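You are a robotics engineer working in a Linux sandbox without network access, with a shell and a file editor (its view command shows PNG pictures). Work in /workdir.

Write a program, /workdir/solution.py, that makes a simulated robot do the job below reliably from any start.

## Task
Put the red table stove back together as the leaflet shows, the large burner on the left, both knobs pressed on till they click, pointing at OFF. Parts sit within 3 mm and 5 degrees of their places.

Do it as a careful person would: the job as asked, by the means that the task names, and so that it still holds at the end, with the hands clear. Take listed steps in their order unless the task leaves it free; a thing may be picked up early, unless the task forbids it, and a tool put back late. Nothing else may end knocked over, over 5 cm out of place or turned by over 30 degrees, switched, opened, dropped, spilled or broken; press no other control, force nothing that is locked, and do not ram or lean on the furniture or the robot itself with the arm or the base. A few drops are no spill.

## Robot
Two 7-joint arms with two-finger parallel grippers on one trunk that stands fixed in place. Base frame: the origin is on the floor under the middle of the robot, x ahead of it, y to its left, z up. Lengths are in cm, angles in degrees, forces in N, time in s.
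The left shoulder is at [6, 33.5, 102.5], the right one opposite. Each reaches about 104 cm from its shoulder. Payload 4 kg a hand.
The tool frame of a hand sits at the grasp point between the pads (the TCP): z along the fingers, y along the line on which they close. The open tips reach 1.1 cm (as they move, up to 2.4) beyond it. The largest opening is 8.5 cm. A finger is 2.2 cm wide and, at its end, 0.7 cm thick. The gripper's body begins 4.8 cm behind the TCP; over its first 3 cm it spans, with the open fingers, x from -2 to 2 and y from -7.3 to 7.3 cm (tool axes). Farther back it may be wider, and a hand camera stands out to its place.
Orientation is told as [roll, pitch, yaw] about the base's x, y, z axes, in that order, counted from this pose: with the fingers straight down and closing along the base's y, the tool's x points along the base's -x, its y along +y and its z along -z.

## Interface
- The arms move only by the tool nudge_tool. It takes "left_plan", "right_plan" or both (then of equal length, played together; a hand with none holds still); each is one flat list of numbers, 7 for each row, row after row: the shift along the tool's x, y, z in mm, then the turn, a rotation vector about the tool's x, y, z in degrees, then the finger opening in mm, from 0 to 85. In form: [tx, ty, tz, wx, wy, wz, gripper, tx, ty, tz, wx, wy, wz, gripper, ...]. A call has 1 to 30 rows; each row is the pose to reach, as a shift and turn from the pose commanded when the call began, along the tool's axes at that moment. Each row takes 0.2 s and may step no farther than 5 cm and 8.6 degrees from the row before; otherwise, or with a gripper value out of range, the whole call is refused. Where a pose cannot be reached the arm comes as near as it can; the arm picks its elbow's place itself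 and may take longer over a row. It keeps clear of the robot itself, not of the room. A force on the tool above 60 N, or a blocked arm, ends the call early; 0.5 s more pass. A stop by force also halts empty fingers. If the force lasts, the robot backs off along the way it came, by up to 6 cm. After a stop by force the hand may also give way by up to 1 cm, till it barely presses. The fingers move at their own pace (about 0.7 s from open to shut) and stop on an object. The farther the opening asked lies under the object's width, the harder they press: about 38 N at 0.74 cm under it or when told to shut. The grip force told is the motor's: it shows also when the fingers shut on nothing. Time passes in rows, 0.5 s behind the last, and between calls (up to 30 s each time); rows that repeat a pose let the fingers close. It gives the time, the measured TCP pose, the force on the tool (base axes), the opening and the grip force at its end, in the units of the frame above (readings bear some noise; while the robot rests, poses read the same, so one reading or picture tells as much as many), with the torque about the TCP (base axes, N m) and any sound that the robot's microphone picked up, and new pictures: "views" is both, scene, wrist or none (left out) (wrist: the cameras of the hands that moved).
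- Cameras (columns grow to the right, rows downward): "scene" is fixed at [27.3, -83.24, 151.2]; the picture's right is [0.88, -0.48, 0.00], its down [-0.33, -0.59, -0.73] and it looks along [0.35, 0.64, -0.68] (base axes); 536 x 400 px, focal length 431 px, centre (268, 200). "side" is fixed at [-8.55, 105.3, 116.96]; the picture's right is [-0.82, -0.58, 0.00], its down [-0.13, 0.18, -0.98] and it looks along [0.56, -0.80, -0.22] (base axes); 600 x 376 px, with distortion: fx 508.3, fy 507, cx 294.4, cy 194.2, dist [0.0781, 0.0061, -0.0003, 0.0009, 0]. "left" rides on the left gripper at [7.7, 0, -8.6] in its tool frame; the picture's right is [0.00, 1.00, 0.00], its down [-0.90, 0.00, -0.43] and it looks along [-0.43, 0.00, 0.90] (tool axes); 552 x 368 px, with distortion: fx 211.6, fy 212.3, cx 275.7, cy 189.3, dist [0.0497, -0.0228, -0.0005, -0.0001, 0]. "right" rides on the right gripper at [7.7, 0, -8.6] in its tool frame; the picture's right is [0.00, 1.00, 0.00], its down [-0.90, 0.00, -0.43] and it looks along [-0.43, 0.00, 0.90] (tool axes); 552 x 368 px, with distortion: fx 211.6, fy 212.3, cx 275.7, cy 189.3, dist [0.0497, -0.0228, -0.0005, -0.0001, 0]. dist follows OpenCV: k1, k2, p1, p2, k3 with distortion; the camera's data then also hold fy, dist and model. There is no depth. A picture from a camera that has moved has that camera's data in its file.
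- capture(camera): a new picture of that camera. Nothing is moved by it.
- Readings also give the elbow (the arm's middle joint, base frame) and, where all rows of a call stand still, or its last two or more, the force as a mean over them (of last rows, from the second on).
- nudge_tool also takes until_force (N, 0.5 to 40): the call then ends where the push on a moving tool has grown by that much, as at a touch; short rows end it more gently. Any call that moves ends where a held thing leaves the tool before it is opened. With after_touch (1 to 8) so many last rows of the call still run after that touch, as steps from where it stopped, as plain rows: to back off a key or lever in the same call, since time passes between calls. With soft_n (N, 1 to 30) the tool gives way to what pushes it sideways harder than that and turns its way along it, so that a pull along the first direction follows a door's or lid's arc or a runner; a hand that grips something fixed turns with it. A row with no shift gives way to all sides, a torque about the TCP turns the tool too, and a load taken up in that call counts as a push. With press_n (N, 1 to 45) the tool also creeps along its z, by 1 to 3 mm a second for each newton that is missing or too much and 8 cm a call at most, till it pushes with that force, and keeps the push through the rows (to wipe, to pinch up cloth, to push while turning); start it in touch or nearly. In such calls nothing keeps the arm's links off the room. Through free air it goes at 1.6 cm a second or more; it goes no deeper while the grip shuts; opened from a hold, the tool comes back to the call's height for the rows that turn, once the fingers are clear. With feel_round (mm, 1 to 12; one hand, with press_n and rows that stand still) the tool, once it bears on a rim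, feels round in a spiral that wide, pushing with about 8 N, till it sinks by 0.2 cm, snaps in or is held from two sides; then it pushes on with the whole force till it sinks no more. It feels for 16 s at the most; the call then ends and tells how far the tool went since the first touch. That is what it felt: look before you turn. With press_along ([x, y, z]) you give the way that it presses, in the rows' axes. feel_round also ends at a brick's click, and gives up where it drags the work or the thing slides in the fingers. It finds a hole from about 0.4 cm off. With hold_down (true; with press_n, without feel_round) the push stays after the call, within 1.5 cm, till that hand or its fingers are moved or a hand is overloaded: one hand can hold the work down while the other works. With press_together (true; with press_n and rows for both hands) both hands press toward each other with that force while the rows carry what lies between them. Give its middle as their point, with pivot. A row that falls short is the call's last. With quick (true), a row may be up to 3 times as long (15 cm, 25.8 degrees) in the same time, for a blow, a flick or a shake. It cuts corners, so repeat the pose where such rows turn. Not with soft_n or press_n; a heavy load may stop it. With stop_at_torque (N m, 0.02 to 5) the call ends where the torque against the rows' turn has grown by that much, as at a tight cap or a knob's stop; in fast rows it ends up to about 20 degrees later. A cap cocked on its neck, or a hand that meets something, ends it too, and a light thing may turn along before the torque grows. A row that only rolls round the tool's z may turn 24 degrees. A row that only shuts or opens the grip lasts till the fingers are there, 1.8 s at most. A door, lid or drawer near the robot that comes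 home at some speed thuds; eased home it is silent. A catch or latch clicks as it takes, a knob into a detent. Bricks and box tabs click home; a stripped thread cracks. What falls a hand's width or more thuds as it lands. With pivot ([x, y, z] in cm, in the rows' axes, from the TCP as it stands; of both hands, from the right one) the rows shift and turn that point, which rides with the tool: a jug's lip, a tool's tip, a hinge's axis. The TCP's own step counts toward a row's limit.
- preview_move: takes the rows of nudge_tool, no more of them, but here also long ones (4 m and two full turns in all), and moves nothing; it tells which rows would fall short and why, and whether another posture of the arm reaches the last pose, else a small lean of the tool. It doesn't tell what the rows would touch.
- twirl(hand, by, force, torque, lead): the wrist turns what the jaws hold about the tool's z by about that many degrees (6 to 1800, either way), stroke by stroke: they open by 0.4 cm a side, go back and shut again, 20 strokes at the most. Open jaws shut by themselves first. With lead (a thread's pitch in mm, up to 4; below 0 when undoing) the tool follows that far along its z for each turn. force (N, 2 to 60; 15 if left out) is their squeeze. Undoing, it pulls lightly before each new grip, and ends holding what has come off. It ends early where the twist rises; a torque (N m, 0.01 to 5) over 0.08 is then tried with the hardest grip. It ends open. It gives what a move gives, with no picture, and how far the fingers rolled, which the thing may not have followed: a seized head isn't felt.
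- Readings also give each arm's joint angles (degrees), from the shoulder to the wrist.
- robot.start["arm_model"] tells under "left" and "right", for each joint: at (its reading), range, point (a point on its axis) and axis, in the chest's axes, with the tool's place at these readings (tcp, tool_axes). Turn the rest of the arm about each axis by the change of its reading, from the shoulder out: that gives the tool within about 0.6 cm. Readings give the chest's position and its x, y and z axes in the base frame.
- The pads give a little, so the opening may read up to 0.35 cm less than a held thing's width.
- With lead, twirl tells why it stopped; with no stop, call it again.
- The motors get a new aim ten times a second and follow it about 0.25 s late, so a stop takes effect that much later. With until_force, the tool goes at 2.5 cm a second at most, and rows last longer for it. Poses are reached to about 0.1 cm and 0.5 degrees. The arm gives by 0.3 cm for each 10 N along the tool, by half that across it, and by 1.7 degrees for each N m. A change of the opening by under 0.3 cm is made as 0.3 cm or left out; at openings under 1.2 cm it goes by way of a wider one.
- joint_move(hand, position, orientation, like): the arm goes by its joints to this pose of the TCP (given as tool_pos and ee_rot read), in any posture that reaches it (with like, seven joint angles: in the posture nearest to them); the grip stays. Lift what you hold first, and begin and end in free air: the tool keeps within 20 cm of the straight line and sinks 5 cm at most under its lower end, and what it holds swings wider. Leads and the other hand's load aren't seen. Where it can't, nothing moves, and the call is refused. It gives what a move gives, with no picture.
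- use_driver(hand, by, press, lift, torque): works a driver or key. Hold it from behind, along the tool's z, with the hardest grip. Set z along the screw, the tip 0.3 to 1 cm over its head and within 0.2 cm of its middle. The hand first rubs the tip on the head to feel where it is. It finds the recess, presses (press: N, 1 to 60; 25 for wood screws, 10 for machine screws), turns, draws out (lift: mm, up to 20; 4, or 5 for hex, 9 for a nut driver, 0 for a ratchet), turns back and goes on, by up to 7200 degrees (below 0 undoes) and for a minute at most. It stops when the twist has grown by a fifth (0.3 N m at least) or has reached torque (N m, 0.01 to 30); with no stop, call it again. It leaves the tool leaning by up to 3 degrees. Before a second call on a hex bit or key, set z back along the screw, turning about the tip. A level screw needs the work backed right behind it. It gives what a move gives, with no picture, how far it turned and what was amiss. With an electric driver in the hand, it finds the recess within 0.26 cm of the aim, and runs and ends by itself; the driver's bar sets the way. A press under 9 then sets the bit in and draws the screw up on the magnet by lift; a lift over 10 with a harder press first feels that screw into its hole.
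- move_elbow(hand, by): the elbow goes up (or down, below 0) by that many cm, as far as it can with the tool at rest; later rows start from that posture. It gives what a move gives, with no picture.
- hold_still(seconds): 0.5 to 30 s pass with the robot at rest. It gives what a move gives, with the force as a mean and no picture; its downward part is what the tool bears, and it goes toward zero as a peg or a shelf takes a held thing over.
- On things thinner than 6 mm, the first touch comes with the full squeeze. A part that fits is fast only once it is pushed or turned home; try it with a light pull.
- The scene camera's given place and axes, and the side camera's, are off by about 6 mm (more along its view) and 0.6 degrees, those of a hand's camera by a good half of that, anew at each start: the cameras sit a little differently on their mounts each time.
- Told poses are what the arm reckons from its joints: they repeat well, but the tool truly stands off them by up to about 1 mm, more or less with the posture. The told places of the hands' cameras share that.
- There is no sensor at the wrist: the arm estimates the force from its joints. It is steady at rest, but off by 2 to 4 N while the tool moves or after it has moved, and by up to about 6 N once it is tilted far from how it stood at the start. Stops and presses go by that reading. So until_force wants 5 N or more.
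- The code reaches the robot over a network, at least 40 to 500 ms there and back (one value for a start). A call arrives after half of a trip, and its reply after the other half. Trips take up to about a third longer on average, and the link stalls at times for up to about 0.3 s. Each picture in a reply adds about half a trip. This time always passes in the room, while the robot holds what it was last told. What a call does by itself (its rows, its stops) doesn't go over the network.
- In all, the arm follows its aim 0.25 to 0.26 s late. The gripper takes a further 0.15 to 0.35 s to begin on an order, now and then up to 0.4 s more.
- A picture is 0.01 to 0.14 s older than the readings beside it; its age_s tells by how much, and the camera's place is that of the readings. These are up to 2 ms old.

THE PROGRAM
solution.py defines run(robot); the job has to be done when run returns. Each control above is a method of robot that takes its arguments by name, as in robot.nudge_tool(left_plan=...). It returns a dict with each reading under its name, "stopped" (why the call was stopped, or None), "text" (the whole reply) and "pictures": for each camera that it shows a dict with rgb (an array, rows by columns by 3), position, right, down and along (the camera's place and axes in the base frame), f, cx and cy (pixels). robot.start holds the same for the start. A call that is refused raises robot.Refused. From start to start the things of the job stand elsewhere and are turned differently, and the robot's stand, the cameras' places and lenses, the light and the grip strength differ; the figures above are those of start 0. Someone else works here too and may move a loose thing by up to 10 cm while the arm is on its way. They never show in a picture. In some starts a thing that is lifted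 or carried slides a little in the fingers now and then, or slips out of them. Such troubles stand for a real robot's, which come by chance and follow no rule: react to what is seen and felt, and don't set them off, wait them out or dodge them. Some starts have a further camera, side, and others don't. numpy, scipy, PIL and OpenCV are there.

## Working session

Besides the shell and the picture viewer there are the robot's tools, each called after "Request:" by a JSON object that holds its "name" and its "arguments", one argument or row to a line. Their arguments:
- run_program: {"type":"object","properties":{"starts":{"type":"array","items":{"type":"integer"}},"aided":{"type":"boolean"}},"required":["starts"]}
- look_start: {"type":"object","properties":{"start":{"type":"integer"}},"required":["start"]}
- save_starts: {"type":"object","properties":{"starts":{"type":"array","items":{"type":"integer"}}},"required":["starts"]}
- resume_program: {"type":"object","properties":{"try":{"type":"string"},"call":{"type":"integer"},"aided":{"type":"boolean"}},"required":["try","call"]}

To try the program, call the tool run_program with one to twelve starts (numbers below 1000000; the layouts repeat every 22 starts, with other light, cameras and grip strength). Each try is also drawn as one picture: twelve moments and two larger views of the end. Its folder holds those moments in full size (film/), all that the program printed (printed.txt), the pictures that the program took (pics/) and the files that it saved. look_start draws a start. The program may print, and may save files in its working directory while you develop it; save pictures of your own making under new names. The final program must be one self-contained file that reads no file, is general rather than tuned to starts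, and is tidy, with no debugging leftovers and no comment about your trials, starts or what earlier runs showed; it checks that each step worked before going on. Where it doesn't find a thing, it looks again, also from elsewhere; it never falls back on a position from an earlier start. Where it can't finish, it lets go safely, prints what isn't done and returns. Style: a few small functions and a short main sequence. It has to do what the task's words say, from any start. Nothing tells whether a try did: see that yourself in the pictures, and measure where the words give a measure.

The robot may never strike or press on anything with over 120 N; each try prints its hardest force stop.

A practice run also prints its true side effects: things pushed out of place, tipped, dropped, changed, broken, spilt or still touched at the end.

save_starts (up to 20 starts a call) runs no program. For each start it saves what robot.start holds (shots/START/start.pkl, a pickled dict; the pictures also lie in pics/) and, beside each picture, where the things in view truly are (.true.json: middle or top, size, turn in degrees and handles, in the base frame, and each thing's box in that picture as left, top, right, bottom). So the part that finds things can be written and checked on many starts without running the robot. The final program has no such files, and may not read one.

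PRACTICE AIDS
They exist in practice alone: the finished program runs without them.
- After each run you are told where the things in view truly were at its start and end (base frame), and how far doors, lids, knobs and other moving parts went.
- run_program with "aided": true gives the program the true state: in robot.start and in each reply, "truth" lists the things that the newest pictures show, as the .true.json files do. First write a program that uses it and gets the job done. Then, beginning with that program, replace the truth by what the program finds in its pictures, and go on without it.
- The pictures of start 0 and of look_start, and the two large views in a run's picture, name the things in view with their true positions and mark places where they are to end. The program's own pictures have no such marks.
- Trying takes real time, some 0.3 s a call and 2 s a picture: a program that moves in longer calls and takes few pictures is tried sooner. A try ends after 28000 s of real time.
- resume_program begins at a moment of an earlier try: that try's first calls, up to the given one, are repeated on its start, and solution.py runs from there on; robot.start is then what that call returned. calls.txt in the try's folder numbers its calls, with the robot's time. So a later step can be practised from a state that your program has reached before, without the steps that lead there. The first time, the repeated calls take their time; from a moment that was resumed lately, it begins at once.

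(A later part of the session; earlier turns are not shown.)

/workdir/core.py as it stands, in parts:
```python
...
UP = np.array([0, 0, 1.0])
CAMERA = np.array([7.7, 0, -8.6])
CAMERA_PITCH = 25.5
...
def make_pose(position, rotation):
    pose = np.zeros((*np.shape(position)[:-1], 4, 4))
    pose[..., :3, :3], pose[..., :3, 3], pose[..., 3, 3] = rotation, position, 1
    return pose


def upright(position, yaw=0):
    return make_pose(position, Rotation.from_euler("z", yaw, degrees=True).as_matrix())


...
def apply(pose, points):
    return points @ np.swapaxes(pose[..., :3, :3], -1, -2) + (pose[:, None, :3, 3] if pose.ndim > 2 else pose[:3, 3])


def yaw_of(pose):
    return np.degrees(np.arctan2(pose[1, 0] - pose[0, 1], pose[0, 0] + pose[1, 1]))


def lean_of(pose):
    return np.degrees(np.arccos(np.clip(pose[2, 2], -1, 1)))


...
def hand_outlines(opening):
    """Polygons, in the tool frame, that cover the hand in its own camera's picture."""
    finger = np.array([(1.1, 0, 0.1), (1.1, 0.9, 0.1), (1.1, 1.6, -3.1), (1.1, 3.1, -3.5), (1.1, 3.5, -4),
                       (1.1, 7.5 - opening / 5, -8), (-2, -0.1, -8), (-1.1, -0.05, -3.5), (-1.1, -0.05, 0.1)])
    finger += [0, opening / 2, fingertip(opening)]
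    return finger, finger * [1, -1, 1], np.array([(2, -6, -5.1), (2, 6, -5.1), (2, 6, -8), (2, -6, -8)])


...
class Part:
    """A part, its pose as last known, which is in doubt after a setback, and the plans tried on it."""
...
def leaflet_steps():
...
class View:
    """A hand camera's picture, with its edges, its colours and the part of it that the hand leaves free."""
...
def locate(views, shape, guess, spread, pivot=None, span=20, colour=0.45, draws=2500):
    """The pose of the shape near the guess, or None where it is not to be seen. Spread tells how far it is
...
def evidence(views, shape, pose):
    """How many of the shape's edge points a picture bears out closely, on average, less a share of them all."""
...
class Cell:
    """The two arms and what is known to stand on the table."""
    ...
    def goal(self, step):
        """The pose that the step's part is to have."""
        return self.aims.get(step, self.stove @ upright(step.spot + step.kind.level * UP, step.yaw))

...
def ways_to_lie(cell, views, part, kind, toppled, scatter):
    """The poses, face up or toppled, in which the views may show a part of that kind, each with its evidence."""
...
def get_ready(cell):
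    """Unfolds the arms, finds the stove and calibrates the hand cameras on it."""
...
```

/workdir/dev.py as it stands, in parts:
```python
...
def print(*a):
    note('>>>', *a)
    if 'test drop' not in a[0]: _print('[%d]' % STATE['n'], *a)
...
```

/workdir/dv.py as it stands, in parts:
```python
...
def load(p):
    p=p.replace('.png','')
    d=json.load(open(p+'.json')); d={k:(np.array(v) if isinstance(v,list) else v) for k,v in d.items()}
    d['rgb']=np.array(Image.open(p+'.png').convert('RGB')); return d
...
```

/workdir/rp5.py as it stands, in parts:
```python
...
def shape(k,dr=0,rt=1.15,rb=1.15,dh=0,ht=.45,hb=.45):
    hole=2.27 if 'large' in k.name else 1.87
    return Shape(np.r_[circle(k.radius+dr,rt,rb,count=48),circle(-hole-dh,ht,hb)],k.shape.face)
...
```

Request:
{"name": "run_program", "arguments": {
  "starts": [600,601,602,603,604,605,606,607,608,609,610,611]
}}

```text
start 600: the program ran to its end; ended at 781 s after 377 calls; force stops 0; side effects: none; picture: runs/030_start600/film.png
truly, at the start (base frame, cm): large drip ring middle [55.4, 33.5, 74.6], turned 4.0 degrees; large burner cup middle [68.5, 33.7, 75.4], turned 21.0 degrees; large burner crown middle [53.3, -20.8, 74.8], turned -106.0 degrees; large burner cap middle [56.3, 0.7, 74.6], turned -28.0 degrees; large pan support middle [80.0, 27.1, 76.7], turned -180.0 degrees; stove knob bezel middle [65.6, 21.5, 74.4], turned -103.0 degrees; small drip ring middle [63.5, -49.4, 74.6], turned -2.0 degrees; small burner cup middle [54.7, -28.4, 75.4], turned 90.0 degrees; small burner crown middle [55.8, 16.5, 74.8], turned -1.0 degrees; small burner cap middle [56.0, -11.5, 74.6], turned -94.0 degrees; small pan support middle [87.1, -38.2, 76.7], turned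 126.0 degrees; stove knob bezel middle [64.1, -34.5, 74.4], turned -73.0 degrees; black stove knob middle [74.4, 43.0, 75.2], turned -67.0 degrees; black stove knob middle [54.9, -38.8, 75.2], turned -89.0 degrees
truly, at the end (base frame, cm): large drip ring middle [76.8, 5.5, 80.6], turned -10.0 degrees; large burner cup middle [76.8, 5.4, 81.6], turned 6.0 degrees; large burner crown middle [76.8, 5.5, 83.1], turned -91.0 degrees; large burner cap middle [76.7, 5.5, 84.0], turned -28.0 degrees; large pan support middle [76.7, 5.5, 83.0], turned 180.0 degrees; stove knob bezel middle [65.7, -1.1, 80.4], turned -43.0 degrees; small drip ring middle [76.9, -15.6, 80.6], turned 28.0 degrees; small burner cup middle [76.8, -15.5, 81.6], turned 46.0 degrees; small burner crown middle [76.8, -15.4, 83.1], turned -31.0 degrees; small burner cap middle [76.7, -15.4, 84.0], turned -94.0 degrees; small pan support middle [76.9, -15.6, 83.0], turned -180.0 degrees; stove knob bezel middle [65.7, -9.0, 80.4], turned -58.0 degrees; black stove knob middle [65.7, -1.0, 82.1], turned -89.0 degrees; black stove knob middle [65.7, -9.0, 82.1], turned -90.0 degrees
The stove is together.

start 601: the program ran to its end; ended at 816 s after 436 calls; force stops 0; side effects: none; picture: runs/030_start601/film.png
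truly, at the start (base frame, cm): large drip ring middle [59.5, 31.5, 74.6], turned -90.0 degrees; large burner cup middle [57.3, 16.3, 75.4], turned -8.0 degrees; large burner crown middle [72.7, -35.9, 74.8], turned 118.0 degrees; large burner cap middle [57.6, -7.1, 74.6], turned -89.0 degrees; large pan support middle [78.8, 32.6, 76.7], turned 98.0 degrees; stove knob bezel middle [76.9, 19.9, 74.4], turned -107.0 degrees; small drip ring middle [61.7, -49.8, 74.6], turned 0.0 degrees; small burner cup middle [53.9, -29.6, 75.4], turned -163.0 degrees; small burner crown middle [52.8, 5.0, 74.8], turned -34.0 degrees; small burner cap middle [51.2, -18.1, 74.6], turned 84.0 degrees; small pan support middle [84.3, -36.0, 76.7], turned 177.0 degrees; stove knob bezel middle [64.0, -39.7, 74.4], turned -106.0 degrees; black stove knob middle [65.4, 48.7, 75.2], turned -147.0 degrees; black stove knob middle [71.9, -44.5, 75.2], turned 68.0 degrees; red table stove middle [74.0, -5.0, 77.9], turned -90.0 degrees
truly, at the end (base frame, cm): large drip ring middle [76.8, 5.5, 80.6], turned -103.0 degrees; large burner cup middle [76.8, 5.4, 81.6], turned -8.0 degrees; large burner crown middle [76.9, 5.5, 83.1], turned 144.0 degrees; large burner cap middle [76.8, 5.4, 84.0], turned -90.0 degrees; large pan support middle [76.9, 5.5, 83.0], turned 90.0 degrees; stove knob bezel middle [65.6, -1.0, 80.4], turned -48.0 degrees; small drip ring middle [76.8, -15.6, 80.6], turned 46.0 degrees; small burner cup middle [76.8, -15.5, 81.6], turned -149.0 degrees; small burner crown middle [76.8, -15.5, 83.1], turned -63.0 degrees; small burner cap middle [76.8, -15.5, 84.0], turned 59.0 degrees; small pan support middle [76.8, -15.6, 83.0], turned 180.0 degrees; stove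 knob bezel middle [65.7, -8.9, 80.4], turned -90.0 degrees; black stove knob middle [65.7, -1.0, 82.1], turned -90.0 degrees; black stove knob middle [65.7, -9.0, 82.1], turned -90.0 degrees
small burner cap: it slipped out of the fingers; looking again
left knob: it is not where it was; looking again
The stove is together.

start 602: the program ran to its end; ended at 736 s after 409 calls; force stops 0; side effects: none; picture: runs/030_start602/film.png
truly, at the start (base frame, cm): large drip ring middle [67.9, 31.8, 74.6], turned -130.0 degrees; large burner cup middle [60.3, 4.7, 75.4], turned -142.0 degrees; large burner crown middle [59.8, -27.6, 74.8], turned -27.0 degrees; large burner cap middle [59.8, -12.6, 74.6], turned -91.0 degrees; large pan support middle [86.9, 16.3, 76.7], turned 74.0 degrees; stove knob bezel middle [71.6, 10.2, 74.4], turned -91.0 degrees; small drip ring middle [59.5, -52.9, 74.6], turned 29.0 degrees; small burner cup middle [61.9, -39.0, 75.4], turned 68.0 degrees; small burner crown middle [60.7, -3.4, 74.8], turned -91.0 degrees; small burner cap middle [60.6, -19.5, 74.6], turned -77.0 degrees; small pan support middle [87.8, -51.1, 76.7], turned 9.0 degrees; stove knob bezel middle [77.0, -44.6, 74.4], turned 11.0 degrees; black stove knob middle [73.2, 18.1, 75.2], turned -108.0 degrees; black stove knob middle [75.3, -52.3, 75.2], turned 5.0 degrees; red table stove middle [79.0, -15.0, 77.9], turned -90.0 degrees
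truly, at the end (base frame, cm): large drip ring middle [81.8, -4.6, 80.6], turned 158.0 degrees; large burner cup middle [81.8, -4.5, 81.6], turned -157.0 degrees; large burner crown middle [81.8, -4.6, 83.1], turned -41.0 degrees; large burner cap middle [81.8, -4.5, 84.0], turned -131.0 degrees; large pan support middle [81.8, -4.7, 83.0], turned 0.0 degrees; stove knob bezel middle [70.7, -11.0, 80.4], turned -46.0 degrees; small drip ring middle [81.8, -25.5, 80.6], turned 45.0 degrees; small burner cup middle [81.8, -25.6, 81.6], turned 68.0 degrees; small burner crown middle [81.8, -25.6, 83.1], turned -107.0 degrees; small burner cap middle [81.7, -25.5, 84.0], turned -76.0 degrees; small pan support middle [81.9, -25.5, 83.0], turned 0.0 degrees; stove knob bezel middle [70.6, -19.0, 80.4], turned 26.0 degrees; black stove knob middle [70.7, -11.0, 82.1], turned -90.0 degrees; black stove knob middle [70.7, -19.0, 82.1], turned -91.0 degrees
large burner cap: it slipped out of the fingers; looking again
The stove is together.

start 603: the program ran to its end; ended at 821 s after 390 calls; force stops 0; side effects: none; picture: runs/030_start603/film.png
truly, at the start (base frame, cm): large drip ring middle [57.3, 27.4, 74.6], turned 30.0 degrees; large burner cup middle [52.8, 8.7, 75.4], turned -132.0 degrees; large burner crown middle [57.2, -25.1, 74.8], turned -113.0 degrees; large burner cap middle [55.6, -10.2, 74.6], turned -100.0 degrees; large pan support middle [77.5, 17.9, 76.7], turned -20.0 degrees; stove knob bezel middle [87.0, 32.7, 74.4], turned 164.0 degrees; small drip ring middle [57.8, -54.2, 74.6], turned -40.0 degrees; small burner cup middle [54.2, -35.7, 75.4], turned -121.0 degrees; small burner crown middle [57.7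, -1.7, 74.8], turned 6.0 degrees; small burner cap middle [62.4, -40.0, 74.6], turned -136.0 degrees; small pan support middle [82.8, -47.9, 76.7], turned 93.0 degrees; stove knob bezel middle [71.7, -57.3, 74.4], turned 137.0 degrees; black stove knob middle [64.4, 12.5, 75.2], turned -119.0 degrees; black stove knob middle [72.8, -49.5, 75.2], turned -162.0 degrees
truly, at the end (base frame, cm): large drip ring middle [76.8, -4.6, 80.6], turned -2.0 degrees; large burner cup middle [76.8, -4.4, 81.6], turned -146.0 degrees; large burner crown middle [76.7, -4.3, 83.1], turned -113.0 degrees; large burner cap middle [76.7, -4.3, 84.0], turned -99.0 degrees; large pan support middle [76.8, -4.5, 83.0], turned -90.0 degrees; stove knob bezel middle [65.7, -11.0, 80.4], turned 172.0 degrees; small drip ring middle [76.8, -25.6, 80.6], turned -26.0 degrees; small burner cup middle [76.8, -25.4, 81.6], turned -121.0 degrees; small burner crown middle [76.8, -25.4, 83.1], turned 5.0 degrees; small burner cap middle [76.7, -25.3, 84.0], turned -180.0 degrees; small pan support middle [76.8, -25.5, 83.0], turned 90.0 degrees; stove knob bezel middle [65.7, -19.0, 80.4], turned 167.0 degrees; black stove knob middle [65.7, -11.0, 82.1], turned -90.0 degrees; black stove knob middle [65.7, -19.0, 82.1], turned -90.0 degrees
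left bezel: it is not where it was; looking again
The stove is together.

start 604: the program ran to its end; ended at 768 s after 413 calls; force stops 0; side effects: none; picture: runs/030_start604/film.png
truly, at the start (base frame, cm): large drip ring middle [59.6, 39.0, 74.6], turned -82.0 degrees; large burner cup middle [54.8, 22.6, 75.4], turned 138.0 degrees; large burner crown middle [53.7, -12.1, 74.8], turned -80.0 degrees; large burner cap middle [53.9, 4.1, 74.6], turned -83.0 degrees; large pan support middle [77.6, 36.2, 76.7], turned 179.0 degrees; stove knob bezel middle [73.1, 51.7, 74.4], turned 0.0 degrees; small drip ring middle [59.4, -41.4, 74.6], turned 88.0 degrees; small burner cup middle [63.1, -28.3, 75.4], turned -145.0 degrees; small burner crown middle [52.2, 14.6, 74.8], turned -87.0 degrees; small burner cap middle [57.1, -3.2, 74.6], turned -85.0 degrees; small pan support middle [89.9, -36.7, 76.7], turned 14.0 degrees; stove knob bezel middle [85.1, -25.1, 74.4], turned -36.0 degrees; black stove knob middle [62.1, 53.8, 75.2], turned -64.0 degrees; black stove knob middle [78.0, -35.3, 75.2], turned 117.0 degrees; red table stove middle [74.0, 0.0, 77.9], turned -90.0 degrees
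truly, at the end (base frame, cm): large drip ring middle [76.9, 10.4, 80.6], turned -97.0 degrees; large burner cup middle [76.7, 10.5, 81.6], turned 147.0 degrees; large burner crown middle [76.6, 10.6, 83.1], turned -39.0 degrees; large burner cap middle [76.5, 10.6, 84.0], turned -70.0 degrees; large pan support middle [76.9, 10.4, 83.0], turned -180.0 degrees; stove knob bezel middle [65.7, 3.9, 80.4], turned -15.0 degrees; small drip ring middle [76.8, -10.6, 80.6], turned 103.0 degrees; small burner cup middle [76.8, -10.5, 81.6], turned -130.0 degrees; small burner crown middle [76.8, -10.5, 83.1], turned -118.0 degrees; small burner cap middle [76.8, -10.5, 84.0], turned -106.0 degrees; small pan support middle [76.8, -10.5, 83.0], turned 90.0 degrees; stove knob bezel middle [65.7, -4.1, 80.4], turned -96.0 degrees; black stove knob middle [65.7, 4.0, 82.1], turned -90.0 degrees; black stove knob middle [65.7, -4.0, 82.1], turned -90.0 degrees
The stove is together.

start 605: the program ran to its end; ended at 758 s after 383 calls; force stops 0; side effects: none; picture: runs/030_start605/film.png
truly, at the start (base frame, cm): large drip ring middle [57.5, 46.2, 74.6], turned -177.0 degrees; large burner cup middle [71.0, 55.5, 75.4], turned 80.0 degrees; large burner crown middle [54.8, -15.7, 74.8], turned -132.0 degrees; large burner cap middle [56.7, 23.6, 74.6], turned -131.0 degrees; large pan support middle [81.8, 39.7, 76.7], turned -85.0 degrees; stove knob bezel middle [61.0, 33.9, 74.4], turned 110.0 degrees; small drip ring middle [72.0, -46.3, 74.6], turned -175.0 degrees; small burner cup middle [58.4, -29.6, 75.4], turned 98.0 degrees; small burner crown middle [54.5, 5.6, 74.8], turned 103.0 degrees; small burner cap middle [56.5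, -2.3, 74.6], turned -68.0 degrees; small pan support middle [95.5, -34.4, 76.7], turned -76.0 degrees; stove knob bezel middle [59.9, -45.1, 74.4], turned 99.0 degrees; black stove knob middle [68.5, 33.1, 75.2], turned -83.0 degrees; black stove knob middle [53.5, -23.7, 75.2], turned 1.0 degrees; red table stove middle [74.0, 0.0, 77.9], turned -90.0 degrees
truly, at the end (base frame, cm): large drip ring middle [76.9, 10.5, 80.6], turned 153.0 degrees; large burner cup middle [76.9, 10.4, 81.6], turned 20.0 degrees; large burner crown middle [76.9, 10.5, 83.1], turned -103.0 degrees; large burner cap middle [76.9, 10.5, 84.0], turned -132.0 degrees; large pan support middle [76.9, 10.5, 83.0], turned -90.0 degrees; stove knob bezel middle [65.7, 4.0, 80.4], turned 109.0 degrees; small drip ring middle [76.8, -10.5, 80.6], turned -145.0 degrees; small burner cup middle [76.7, -10.5, 81.6], turned 113.0 degrees; small burner crown middle [76.7, -10.5, 83.1], turned 89.0 degrees; small burner cap middle [76.7, -10.5, 84.0], turned -85.0 degrees; small pan support middle [76.8, -10.4, 83.0], turned 0.0 degrees; stove knob bezel middle [65.7, -4.1, 80.4], turned 129.0 degrees; black stove knob middle [65.7, 4.0, 82.1], turned -90.0 degrees; black stove knob middle [65.7, -4.0, 82.1], turned -90.0 degrees
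The stove is together.

start 606: the program ran to its end; ended at 820 s after 390 calls; force stops 0; side effects: none; picture: runs/030_start606/film.png
truly, at the start (base frame, cm): large drip ring middle [60.1, 41.2, 74.6], turned -32.0 degrees; large burner cup middle [60.5, 16.1, 75.4], turned -96.0 degrees; large burner crown middle [63.0, -19.4, 74.8], turned -89.0 degrees; large burner cap middle [62.1, 0.4, 74.6], turned -175.0 degrees; large pan support middle [81.5, 34.3, 76.7], turned -81.0 degrees; stove knob bezel middle [66.3, 24.1, 74.4], turned 170.0 degrees; small drip ring middle [63.2, -51.7, 74.6], turned 105.0 degrees; small burner cup middle [61.0, -34.4, 75.4], turned 107.0 degrees; small burner crown middle [62.6, 8.7, 74.8], turned -174.0 degrees; small burner cap middle [59.1, -11.0, 74.6], turned -112.0 degrees; small pan support middle [79.0, -41.9, 76.7], turned -72.0 degrees; stove knob bezel middle [54.8, -20.9, 74.4], turned 119.0 degrees; black stove knob middle [59.7, 25.7, 75.2], turned -83.0 degrees; black stove knob middle [73.7, -29.7, 75.2], turned -80.0 degrees
truly, at the end (base frame, cm): large drip ring middle [81.7, 5.4, 80.6], turned -79.0 degrees; large burner cup middle [81.8, 5.4, 81.6], turned -65.0 degrees; large burner crown middle [81.8, 5.4, 83.1], turned -89.0 degrees; large burner cap middle [81.8, 5.4, 84.0], turned -160.0 degrees; large pan support middle [81.8, 5.4, 83.0], turned -90.0 degrees; stove knob bezel middle [70.7, -1.0, 80.4], turned 170.0 degrees; small drip ring middle [81.8, -15.5, 80.6], turned 153.0 degrees; small burner cup middle [81.8, -15.5, 81.6], turned 122.0 degrees; small burner crown middle [81.9, -15.4, 83.1], turned 171.0 degrees; small burner cap middle [81.9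, -15.4, 84.0], turned -110.0 degrees; small pan support middle [81.8, -15.6, 83.0], turned 0.0 degrees; stove knob bezel middle [70.6, -9.0, 80.4], turned 119.0 degrees; black stove knob middle [70.7, -1.0, 82.1], turned -90.0 degrees; black stove knob middle [70.7, -9.0, 82.1], turned -90.0 degrees
The stove is together.

start 607: the program ran to its end; ended at 1056 s after 525 calls; force stops 0; side effects: none; picture: runs/030_start607/film.png
truly, at the start (base frame, cm): large drip ring middle [54.9, 41.9, 74.6], turned -131.0 degrees; large burner cup middle [60.1, 21.1, 75.4], turned 95.0 degrees; large burner crown middle [55.3, -18.2, 74.8], turned 34.0 degrees; large burner cap middle [52.6, -0.1, 74.6], turned 19.0 degrees; large pan support middle [81.0, 23.8, 76.7], turned 174.0 degrees; stove knob bezel middle [73.5, 37.8, 74.4], turned 72.0 degrees; small drip ring middle [57.9, -50.8, 74.6], turned 93.0 degrees; small burner cup middle [66.2, -30.4, 75.4], turned 86.0 degrees; small burner crown middle [56.2, 10.4, 74.8], turned 169.0 degrees; small burner cap middle [54.6, -8.9, 74.6], turned 32.0 degrees; small pan support middle [78.6, -34.7, 76.7], turned -120.0 degrees; stove knob bezel middle [57.6, -39.5, 74.4], turned 73.0 degrees; black stove knob middle [69.9, 22.9, 75.2], turned -133.0 degrees; black stove knob middle [69.8, -48.0, 75.2], turned 146.0 degrees
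truly, at the end (base frame, cm): large drip ring middle [76.8, 5.5, 80.6], turned -177.0 degrees; large burner cup middle [76.8, 5.6, 81.6], turned 95.0 degrees; large burner crown middle [76.9, 5.6, 83.1], turned 49.0 degrees; large burner cap middle [76.8, 5.6, 84.0], turned 20.0 degrees; large pan support middle [76.8, 5.5, 83.0], turned -180.0 degrees; stove knob bezel middle [65.7, -1.0, 80.4], turned 71.0 degrees; small drip ring middle [76.8, -15.6, 80.6], turned 138.0 degrees; small burner cup middle [76.8, -15.6, 81.6], turned 57.0 degrees; small burner crown middle [68.8, -30.2, 74.8], turned 106.0 degrees; small burner cap middle [76.8, -15.8, 83.0], turned -117.0 degrees; small pan support middle [76.7, -15.5, 83.0], turned -90.0 degrees; stove knob bezel middle [65.7, -8.9, 80.4], turned 59.0 degrees; black stove knob middle [65.7, -1.0, 82.1], turned -90.0 degrees; black stove knob middle [65.7, -9.0, 82.1], turned -90.0 degrees
small burner cap: it slipped out of the fingers; looking again
small burner cap: it has fallen over; setting it right
small burner cap: it has fallen over; setting it right
right bezel: it is not where it was; looking again
The stove is together.

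start 608: the program ran to its end; ended at 891 s after 469 calls; force stops 0; side effects: none; picture: runs/030_start608/film.png
truly, at the start (base frame, cm): large drip ring middle [62.7, 45.8, 74.6], turned -175.0 degrees; large burner cup middle [58.1, 24.7, 75.4], turned -10.0 degrees; large burner crown middle [56.5, -16.1, 74.8], turned 57.0 degrees; large burner cap middle [55.5, -2.7, 74.6], turned 134.0 degrees; large pan support middle [90.8, 25.8, 76.7], turned -172.0 degrees; stove knob bezel middle [62.4, 32.0, 74.4], turned -106.0 degrees; small drip ring middle [57.1, -42.5, 74.6], turned -77.0 degrees; small burner cup middle [53.5, -30.0, 75.4], turned 168.0 degrees; small burner crown middle [49.4, 19.4, 74.8], turned -124.0 degrees; small burner cap middle [57.5, 7.0, 74.6], turned -178.0 degrees; small pan support middle [77.4, -36.3, 76.7], turned -122.0 degrees; stove knob bezel middle [63.1, -31.7, 74.4], turned -91.0 degrees; black stove knob middle [72.7, 28.9, 75.2], turned 67.0 degrees; black stove knob middle [73.4, -50.1, 75.2], turned 20.0 degrees; red table stove middle [74.0, -5.0, 77.9], turned -90.0 degrees
truly, at the end (base frame, cm): large drip ring middle [76.9, 5.5, 80.6], turned 138.0 degrees; large burner cup middle [76.9, 5.5, 81.6], turned -10.0 degrees; large burner crown middle [77.0, 5.5, 83.1], turned 32.0 degrees; large burner cap middle [77.0, 5.5, 84.0], turned 135.0 degrees; large pan support middle [76.9, 5.4, 83.0], turned 180.0 degrees; stove knob bezel middle [65.8, -1.0, 80.4], turned -105.0 degrees; small drip ring middle [76.8, -15.5, 80.6], turned -45.0 degrees; small burner cup middle [76.8, -15.5, 81.6], turned -177.0 degrees; small burner crown middle [76.8, -15.6, 83.1], turned -155.0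 degrees; small burner cap middle [76.8, -15.5, 84.0], turned -177.0 degrees; small pan support middle [76.8, -15.5, 83.0], turned -90.0 degrees; stove knob bezel middle [65.7, -9.0, 80.4], turned -121.0 degrees; black stove knob middle [65.7, -1.0, 82.1], turned -90.0 degrees; black stove knob middle [65.7, -9.0, 82.1], turned -90.0 degrees
large burner crown: it slipped out of the fingers; looking again
large burner crown: it is not where it was; looking again
The stove is together.

start 609: the program ran to its end; ended at 827 s after 416 calls; force stops 0; side effects: none; picture: runs/030_start609/film.png
truly, at the start (base frame, cm): large drip ring middle [61.4, 41.6, 74.6], turned -109.0 degrees; large burner cup middle [56.3, 26.2, 75.4], turned 149.0 degrees; large burner crown middle [52.4, -20.7, 74.8], turned -92.0 degrees; large burner cap middle [53.5, 0.4, 74.6], turned -89.0 degrees; large pan support middle [81.1, 28.2, 76.7], turned 36.0 degrees; stove knob bezel middle [64.7, 22.2, 74.4], turned 89.0 degrees; small drip ring middle [70.1, -42.8, 74.6], turned 93.0 degrees; small burner cup middle [56.6, -35.0, 75.4], turned -91.0 degrees; small burner crown middle [57.6, 10.6, 74.8], turned 139.0 degrees; small burner cap middle [58.2, -7.1, 74.6], turned -169.0 degrees; small pan support middle [88.3, -33.9, 76.7], turned 68.0 degrees; stove knob bezel middle [65.2, -31.2, 74.4], turned -65.0 degrees; black stove knob middle [73.7, 44.3, 75.2], turned -31.0 degrees; black stove knob middle [61.7, -57.5, 75.2], turned 5.0 degrees; red table stove middle [74.0, -5.0, 77.9], turned -90.0 degrees
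truly, at the end (base frame, cm): large drip ring middle [76.9, 5.6, 80.6], turned -130.0 degrees; large burner cup middle [76.9, 5.4, 81.6], turned 150.0 degrees; large burner crown middle [76.9, 5.4, 83.1], turned -80.0 degrees; large burner cap middle [76.9, 5.5, 84.0], turned -87.0 degrees; large pan support middle [76.9, 5.6, 83.0], turned 0.0 degrees; stove knob bezel middle [65.8, -1.0, 80.4], turned 120.0 degrees; small drip ring middle [76.9, -15.5, 80.6], turned 115.0 degrees; small burner cup middle [76.8, -15.5, 81.6], turned -82.0 degrees; small burner crown middle [76.8, -15.4, 83.1], turned 142.0 degrees; small burner cap middle [76.8, -15.4, 84.0], turned -169.0 degrees; small pan support middle [76.8, -15.5, 83.0], turned 90.0 degrees; stove knob bezel middle [65.6, -9.0, 80.4], turned -110.0 degrees; black stove knob middle [65.7, -1.0, 82.1], turned -90.0 degrees; black stove knob middle [65.7, -9.0, 82.1], turned -90.0 degrees
The stove is together.

start 610: the program ran to its end; ended at 867 s after 444 calls; force stops 0; side effects: none; picture: runs/030_start610/film.png
truly, at the start (base frame, cm): large drip ring middle [62.9, 41.0, 74.6], turned 20.0 degrees; large burner cup middle [56.3, 25.0, 75.4], turned -34.0 degrees; large burner crown middle [54.6, -11.1, 74.8], turned -122.0 degrees; large burner cap middle [53.5, 6.6, 74.6], turned -90.0 degrees; large pan support middle [82.0, 44.2, 76.7], turned -127.0 degrees; stove knob bezel middle [79.1, 30.1, 74.4], turned 164.0 degrees; small drip ring middle [60.1, -36.6, 74.6], turned -28.0 degrees; small burner cup middle [51.6, -22.2, 75.4], turned -90.0 degrees; small burner crown middle [53.2, 16.6, 74.8], turned 160.0 degrees; small burner cap middle [58.6, -0.9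, 74.6], turned -88.0 degrees; small pan support middle [81.5, -29.0, 76.7], turned 61.0 degrees; stove knob bezel middle [65.9, -21.0, 74.4], turned -141.0 degrees; black stove knob middle [67.0, 57.9, 75.2], turned -17.0 degrees; black stove knob middle [72.6, -48.6, 75.2], turned -40.0 degrees; red table stove middle [74.0, 5.0, 77.9], turned -90.0 degrees
truly, at the end (base frame, cm): large drip ring middle [76.8, 15.4, 80.6], turned -28.0 degrees; large burner cup middle [76.8, 15.5, 81.6], turned -35.0 degrees; large burner crown middle [76.8, 15.6, 83.1], turned -91.0 degrees; large burner cap middle [76.8, 15.5, 84.0], turned -74.0 degrees; large pan support middle [76.8, 15.4, 83.0], turned -180.0 degrees; stove knob bezel middle [65.6, 9.0, 80.4], turned -150.0 degrees; small drip ring middle [76.8, -5.6, 80.6], turned -2.0 degrees; small burner cup middle [76.9, -5.5, 81.6], turned -90.0 degrees; small burner crown middle [76.9, -5.5, 83.1], turned 145.0 degrees; small burner cap middle [76.9, -5.5, 84.0], turned -87.0 degrees; small pan support middle [76.8, -5.5, 83.0], turned 90.0 degrees; stove knob bezel middle [65.7, 1.0, 80.4], turned 176.0 degrees; black stove knob middle [65.7, 9.0, 82.1], turned -90.0 degrees; black stove knob middle [65.7, 1.0, 82.1], turned -90.0 degrees
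large drip ring: the fingers did not get it; looking again
right knob: it slipped out of the fingers; looking again
right knob: it slipped out of the fingers; looking again
The stove is together.

start 611: the program ran to its end; ended at 705 s after 399 calls; force stops 0; side effects: none; picture: runs/030_start611/film.png
truly, at the start (base frame, cm): large drip ring middle [61.0, 38.8, 74.6], turned -155.0 degrees; large burner cup middle [54.7, 22.5, 75.4], turned -29.0 degrees; large burner crown middle [53.9, -17.5, 74.8], turned -91.0 degrees; large burner cap middle [58.0, 2.8, 74.6], turned 86.0 degrees; large pan support middle [90.8, 27.3, 76.7], turned -114.0 degrees; stove knob bezel middle [70.4, 20.1, 74.4], turned -92.0 degrees; small drip ring middle [60.6, -42.9, 74.6], turned -92.0 degrees; small burner cup middle [58.1, -55.9, 75.4], turned 83.0 degrees; small burner crown middle [55.7, 11.9, 74.8], turned -124.0 degrees; small burner cap middle [52.3, -8.4, 74.6], turned -96.0 degrees; small pan support middle [77.4, -44.5, 76.7], turned 167.0 degrees; stove knob bezel middle [72.4, -32.5, 74.4], turned 151.0 degrees; black stove knob middle [77.4, 28.0, 75.2], turned -167.0 degrees; black stove knob middle [56.9, -28.5, 75.2], turned 98.0 degrees; red table stove middle [74.0, -5.0, 77.9], turned -90.0 degrees
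truly, at the end (base frame, cm): large drip ring middle [76.9, 5.6, 80.6], turned -178.0 degrees; large burner cup middle [76.8, 5.4, 81.6], turned -29.0 degrees; large burner crown middle [76.7, 5.4, 83.1], turned -76.0 degrees; large burner cap middle [76.7, 5.4, 84.0], turned 86.0 degrees; large pan support middle [77.0, 5.5, 83.0], turned 180.0 degrees; stove knob bezel middle [65.6, -1.1, 80.4], turned -32.0 degrees; small drip ring middle [76.8, -15.6, 80.6], turned -61.0 degrees; small burner cup middle [76.8, -15.6, 81.6], turned 113.0 degrees; small burner crown middle [76.7, -15.5, 83.1], turned -154.0 degrees; small burner cap middle [76.7, -15.6, 84.0], turned -111.0 degrees; small pan support middle [76.9, -15.6, 83.0], turned -180.0 degrees; stove knob bezel middle [65.6, -9.0, 80.4], turned 120.0 degrees; black stove knob middle [65.7, -1.0, 82.1], turned -91.0 degrees; black stove knob middle [65.7, -9.0, 82.1], turned -90.0 degrees
The stove is together.
```

```bash
cd /workdir; ls runs/030_start607 runs/030_start607/film; cat runs/030_start607/printed.txt; sed -n 1,3p runs/030_start607/calls.txt | cut -c1-300; grep -n -i "left the tool\|thud" runs/030_start607/calls.txt | cut -c1-250; ls runs/030_start607/pics | grep png | tr '\n' ' ' | cut -c1-3000
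```

```text
runs/030_start607:
calls.txt
film
film.png
pics
printed.txt
solution.py

runs/030_start607/film:
00_0s.png
01_43s.png
02_73s.png
03_120s.png
04_174s.png
05_248s.png
06_312s.png
07_438s.png
08_622s.png
09_824s.png
10_920s.png
11_1056s.png
small burner cap: it slipped out of the fingers; looking again
small burner cap: it has fallen over; setting it right
small burner cap: it has fallen over; setting it right
right bezel: it is not where it was; looking again
The stove is together.
1 8.3 s joint_move
2 16.5 s joint_move
3 16.6 s capture
000_left.png 000_right.png 000_scene.png 000_side.png 005_left.png 006_right.png 010_left.png 012_left.png 015_left.png 017_left.png 020_left.png 022_left.png 026_right.png 029_right.png 031_right.png 034_right.png 036_right.png 040_left.png 043_left.png 045_left.png 048_left.png 052_right.png 054_right.png 057_right.png 059_right.png 063_left.png 066_left.png 073_left.png 077_left.png 079_left.png 082_left.png 086_left.png 089_left.png 093_right.png 095_right.png 101_right.png 105_right.png 107_right.png 111_right.png 115_right.png 118_right.png 121_left.png 124_left.png 130_left.png 133_left.png 135_left.png 140_left.png 145_left.png 147_left.png 151_right.png 154_right.png 162_right.png 164_right.png 166_right.png 169_right.png 173_right.png 175_right.png 179_left.png 181_left.png 187_left.png 190_left.png 192_left.png 194_left.png 198_left.png 200_left.png 204_right.png 206_right.png 212_right.png 215_right.png 217_right.png 219_right.png 223_right.png 225_right.png 229_left.png 231_left.png 236_left.png 238_left.png 243_left.png 246_left.png 250_left.png 252_left.png 256_right.png 258_right.png 263_right.png 265_right.png 271_right.png 273_right.png 275_right.png 277_right.png 279_right.png 282_right.png 284_right.png 289_right.png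 321_left.png 327_left.png 329_left.png 331_left.png 334_left.png 340_left.png 369_right.png 375_right.png 377_right.png 379_right.png 382_right.png 384_right.png 389_right.png 392_right.png 396_right.png 399_right.png 403_right.png 406_right.png 408_right.png 410_right.png 413_left.png 415_left.png 423_left.png 425_left.png 427_left.png 429_left.png 434_left.png 436_left.png 439_right.png 441_right.png 446_right.png 448_right.png 450_right.png 452_right.png 457_right.png 459_right.png 462_left.png 464_left.png 469_left.png 472_left.png 475_left.png 477_left.png 483_right.png 485_right.png 487_right.png 489_right.png 494_right.png 496_right.png 498_right.png 500_right.png 503_right.png 509_right.png 511_right.png 514_right.png 516_right.png 520_right.png 522_right.png 525_left.png 527_left.png 536_left.png 538_left.png 540_left.png 542_left.png 548_right.png 550_right.png 552_right.png 554_right.png 560_right.png 563_right.png 565_right.png 567_right.png 572_right.png 574_right.png 
```

View /workdir/runs/030_start607/film.png

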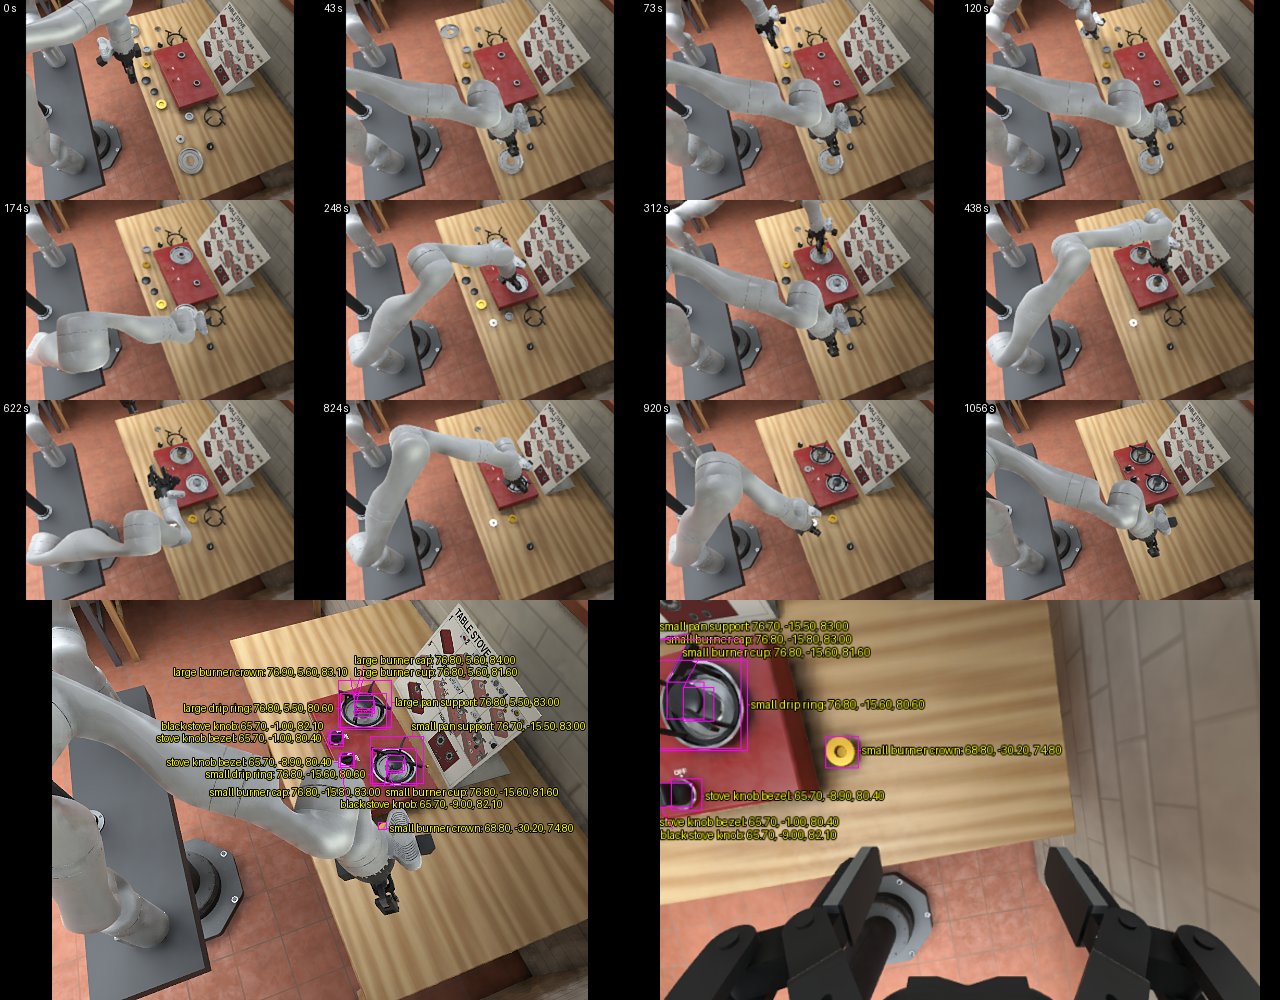

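```bash
cd /workdir && cat > mp.py <<'EOF'
import sys,glob,cv2,numpy as np
from PIL import Image
run,a,b,out=sys.argv[1],int(sys.argv[2]),int(sys.argv[3]),sys.argv[4]
w=int(sys.argv[5]) if len(sys.argv)>5 else 330
fs=[f for f in sorted(glob.glob(f'runs/{run}/pics/*.png')) if a<=int(f.split('/')[-1].split('_')[0])<=b]
ims=[]
for f in fs:
    im=np.array(Image.open(f).convert('RGB')); im=cv2.resize(im,(w,int(w*2/3)),interpolation=cv2.INTER_AREA)
    cv2.putText(im,f.split('/')[-1][:-4],(3,12),0,0.45,(255,255,0),1,cv2.LINE_AA); ims.append(im)
c=1320//w; h=ims[0].shape[0]; W=np.zeros((h*((len(ims)+c-1)//c),w*c,3),np.uint8)
for k,i in enumerate(ims): W[k//c*h:k//c*h+h,k%c*w:k%c*w+w]=i
Image.fromarray(W).save(out)
EOF
python3 mp.py 030_start607 256 399 tmp/a.png
```

```text
(no output)
```

View /workdir/tmp/a.png

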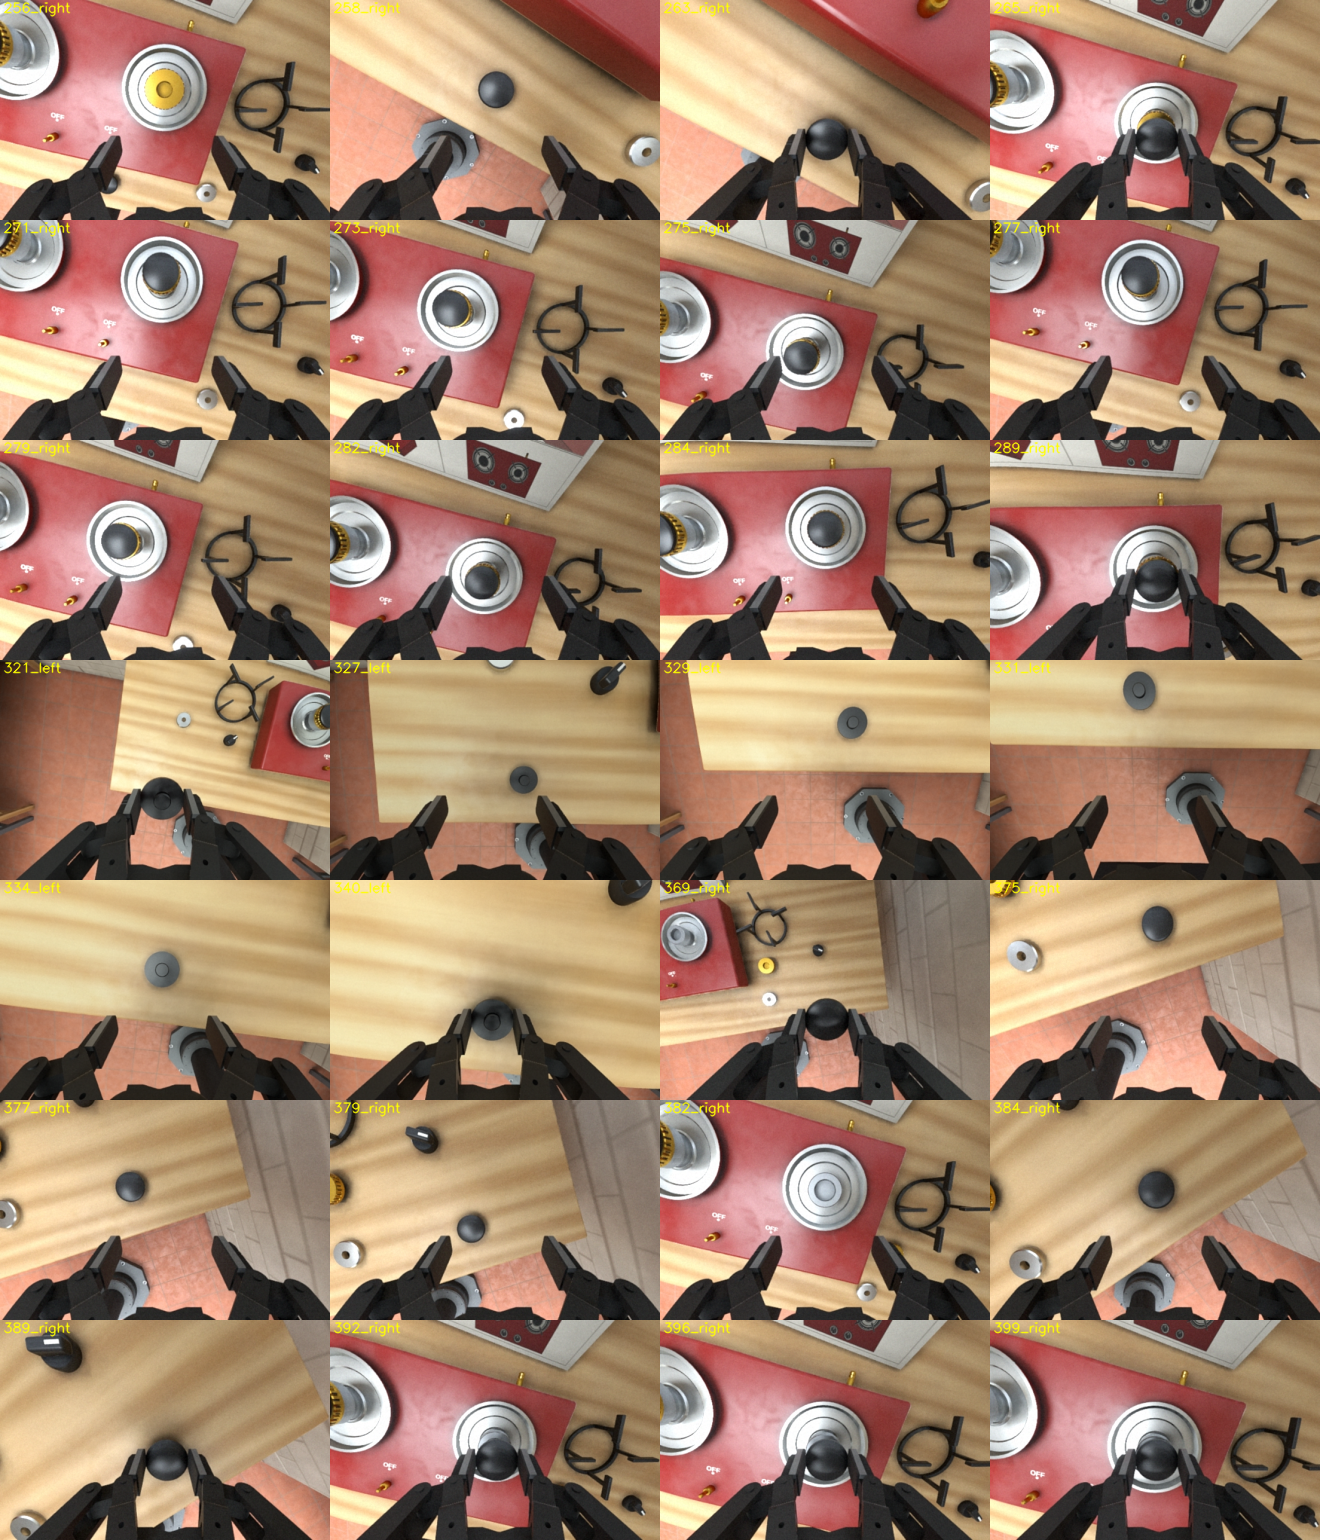

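```bash
cd /workdir && cat > ua.py <<'EOF'
"""Offline access to an unaided run: recalibrates from its pictures."""
import sys,glob,json,numpy as np,pickle,os
from PIL import Image
import core
from core import *
np.set_printoptions(precision=2,suppress=True,linewidth=200)
class Un:
    def __init__(s,run):
        s.d='runs/'+run; s.fs={int(os.path.basename(f).split('_')[0]):f for f in sorted(glob.glob(s.d+'/pics/*.json')) if 'true' not in f and not os.path.basename(f).startswith('000')}
        class R: start=None
        s.cell=cell=Cell(R,leaflet_steps()); ids=sorted(s.fs)
        cache=s.d+'/cal.pkl'
        if os.path.exists(cache):
            cell.stove,st=pickle.load(open(cache,'rb'))
            for a,(m,b) in zip(cell.arms,st): a.mount,a.balance=m,b
            return
        it=iter(ids); cell.look=lambda *a: s.view(next(it))
        for a in cell.arms: a.unfold=lambda:None; a.view=lambda: s.view(next(it))
        get_ready(cell); pickle.dump((cell.stove,[(a.mount,a.balance) for a in cell.arms]),open(cache,'wb'))
    def view(s,i,width=8.5):
        f=s.fs[i]; c=json.load(open(f)); c['rgb']=np.array(Image.open(f[:-5]+'.png').convert('RGB')); arm=s.cell.arms['right' in os.path.basename(f)]
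        p=np.radians(CAMERA_PITCH); cam=make_pose(CAMERA,np.array([[0,1,0],[-np.cos(p),0,-np.sin(p)],[-np.sin(p),0,np.cos(p)]]).T)
        tool=make_pose(np.array(c['position']),np.array([c['right'],c['down'],c['along']]).T)@inv(cam)
        v=View(c,arm.mount,arm.balance,[apply(tool,o) for o in hand_outlines(width)]); v.tool=tool; return v
EOF
cat > t607.py <<'EOF'
from ua import *
U=Un('030_start607'); cell=U.cell; print(cell.stove[:3,3],yaw_of(cell.stove))
for st in cell.steps[:7]: cell.placed[st]=Part(st.kind,cell.goal(st))
step=cell.steps[7]; goal=cell.goal(step)
part=Part(step.kind,upright(UP*1.0)@goal); cell.loose=[part]
for ids,sc in (((271,273,275),4.9),((277,279,282),1.2)):
    views=[U.view(i) for i in ids]
    for kind in (step.kind,step.kind.other_side):
        print(ids,kind.upside_down,[(round(w,1),(p.middle-goal[:3,3]).round(2).tolist(),round(lean_of(p.pose))) for w,p in ways_to_lie(cell,views,part,kind,False,sc)])
    for kind,g in ((step.kind,goal),(step.kind.other_side,upright(0.4*UP)@goal)):
        p=locate(views,kind.shape,g,(0.25,0.25,0.15,4,4,8),span=180,draws=800)
        print('  at goal',kind.upside_down,None if p is None else (evidence(views,kind.shape,p),(p-goal)[:3,3],lean_of(p)))
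for ids in ((403,406),(408,410),(250,252)):
    views=[U.view(i) for i in ids]; st=step if ids[0]>400 else cell.steps[6]; g=cell.goal(st)
    for z in (0.02,0.2,0.5):
        p=locate(views,st.kind.shape,g,(0.15,0.15,z,0.3,0.3,5)); print(ids,z,None if p is None else ((p-g)[:3,3],evidence(views,st.kind.shape,p)))
EOF
time python3 t607.py
```

```text
[73.97 -5.15 80.01] -0.07358777439153129
(271, 273, 275) False [(np.float64(23.9), [0.11, 0.05, 0.49], 3), (np.float64(22.3), [0.11, 0.05, 0.52], 4), (np.float64(10.5), [0.13, 0.15, 0.21], 17), (np.float64(10.1), [-0.09, 0.15, -0.07], 23), (np.float64(10.2), [0.16, -0.09, 0.6], 15), (np.float64(13.6), [0.38, -0.02, -0.31], 15), (np.float64(13.3), [-0.01, 0.09, 0.14], 14), (np.float64(23.1), [0.12, 0.06, 0.46], 1)]
(271, 273, 275) True [(np.float64(23.1), [0.09, 0.08, 0.88], 3), (np.float64(18.3), [0.06, 0.06, 0.81], 4), (np.float64(9.9), [0.1, 0.09, 0.49], 21), (np.float64(12.0), [0.12, 0.01, 0.8], 7), (np.float64(7.6), [0.39, 0.01, -0.38], 16), (np.float64(8.3), [0.3, -0.58, -0.27], 51)]
  at goal False (np.float64(23.97281542406417), array([ 0.11,  0.03, -0.03]), np.float64(2.078642923776625))
  at goal True (np.float64(22.07837298000709), array([0.1 , 0.05, 0.37]), np.float64(2.8484962440888872))
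(277, 279, 282) False [(np.float64(21.5), [0.12, 0.04, 0.5], 3), (np.float64(21.1), [0.13, 0.04, 0.53], 4), (np.float64(19.5), [0.13, 0.05, 0.45], 2), (np.float64(11.6), [0.04, 0.11, 0.17], 15), (np.float64(21.6), [0.12, 0.04, 0.51], 2), (np.float64(7.6), [0.42, 0.03, -0.36], 5), (np.float64(19.4), [0.12, 0.05, 0.46], 1)]
(277, 279, 282) True [(np.float64(21.0), [0.09, 0.07, 0.89], 3), (np.float64(14.9), [0.15, 0.06, 0.78], 4), (np.float64(21.2), [0.1, 0.06, 0.86], 1), (np.float64(21.0), [0.11, 0.08, 0.9], 4), (np.float64(8.7), [0.09, -0.16, 1.9], 22), (np.float64(7.1), [0.4, 0.08, 0.07], 4), (np.float64(5.4), [0.38, 0.05, -0.08], 8)]
  at goal False (np.float64(22.110501837294734), array([ 0.12,  0.02, -0.02]), np.float64(2.162514002368965))
  at goal True (np.float64(21.477971422759254), array([0.11, 0.04, 0.39]), np.float64(2.928915147182191))
(403, 406) 0.02 None
(403, 406) 0.2 None
(403, 406) 0.5 (array([ 0.02, -0.25, -1.11]), np.float64(24.576673344679))
(408, 410) 0.02 (array([-0.06, -0.22, -0.  ]), np.float64(6.483779309350412))
(408, 410) 0.2 (array([-0.06, -0.24, -0.06]), np.float64(8.849759181580835))
(408, 410) 0.5 (array([ 0.02, -0.23, -1.04]), np.float64(25.440134530286592))
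(250, 252) 0.02 (array([ 0.11,  0.31, -0.  ]), np.float64(20.94182014419866))
(250, 252) 0.2 (array([ 0.11,  0.31, -0.04]), np.float64(21.97403798014677))
(250, 252) 0.5 (array([ 0.11,  0.31, -0.04]), np.float64(21.74371120842111))
real	0m44.061s
user	0m42.105s
sys	0m1.412s
```

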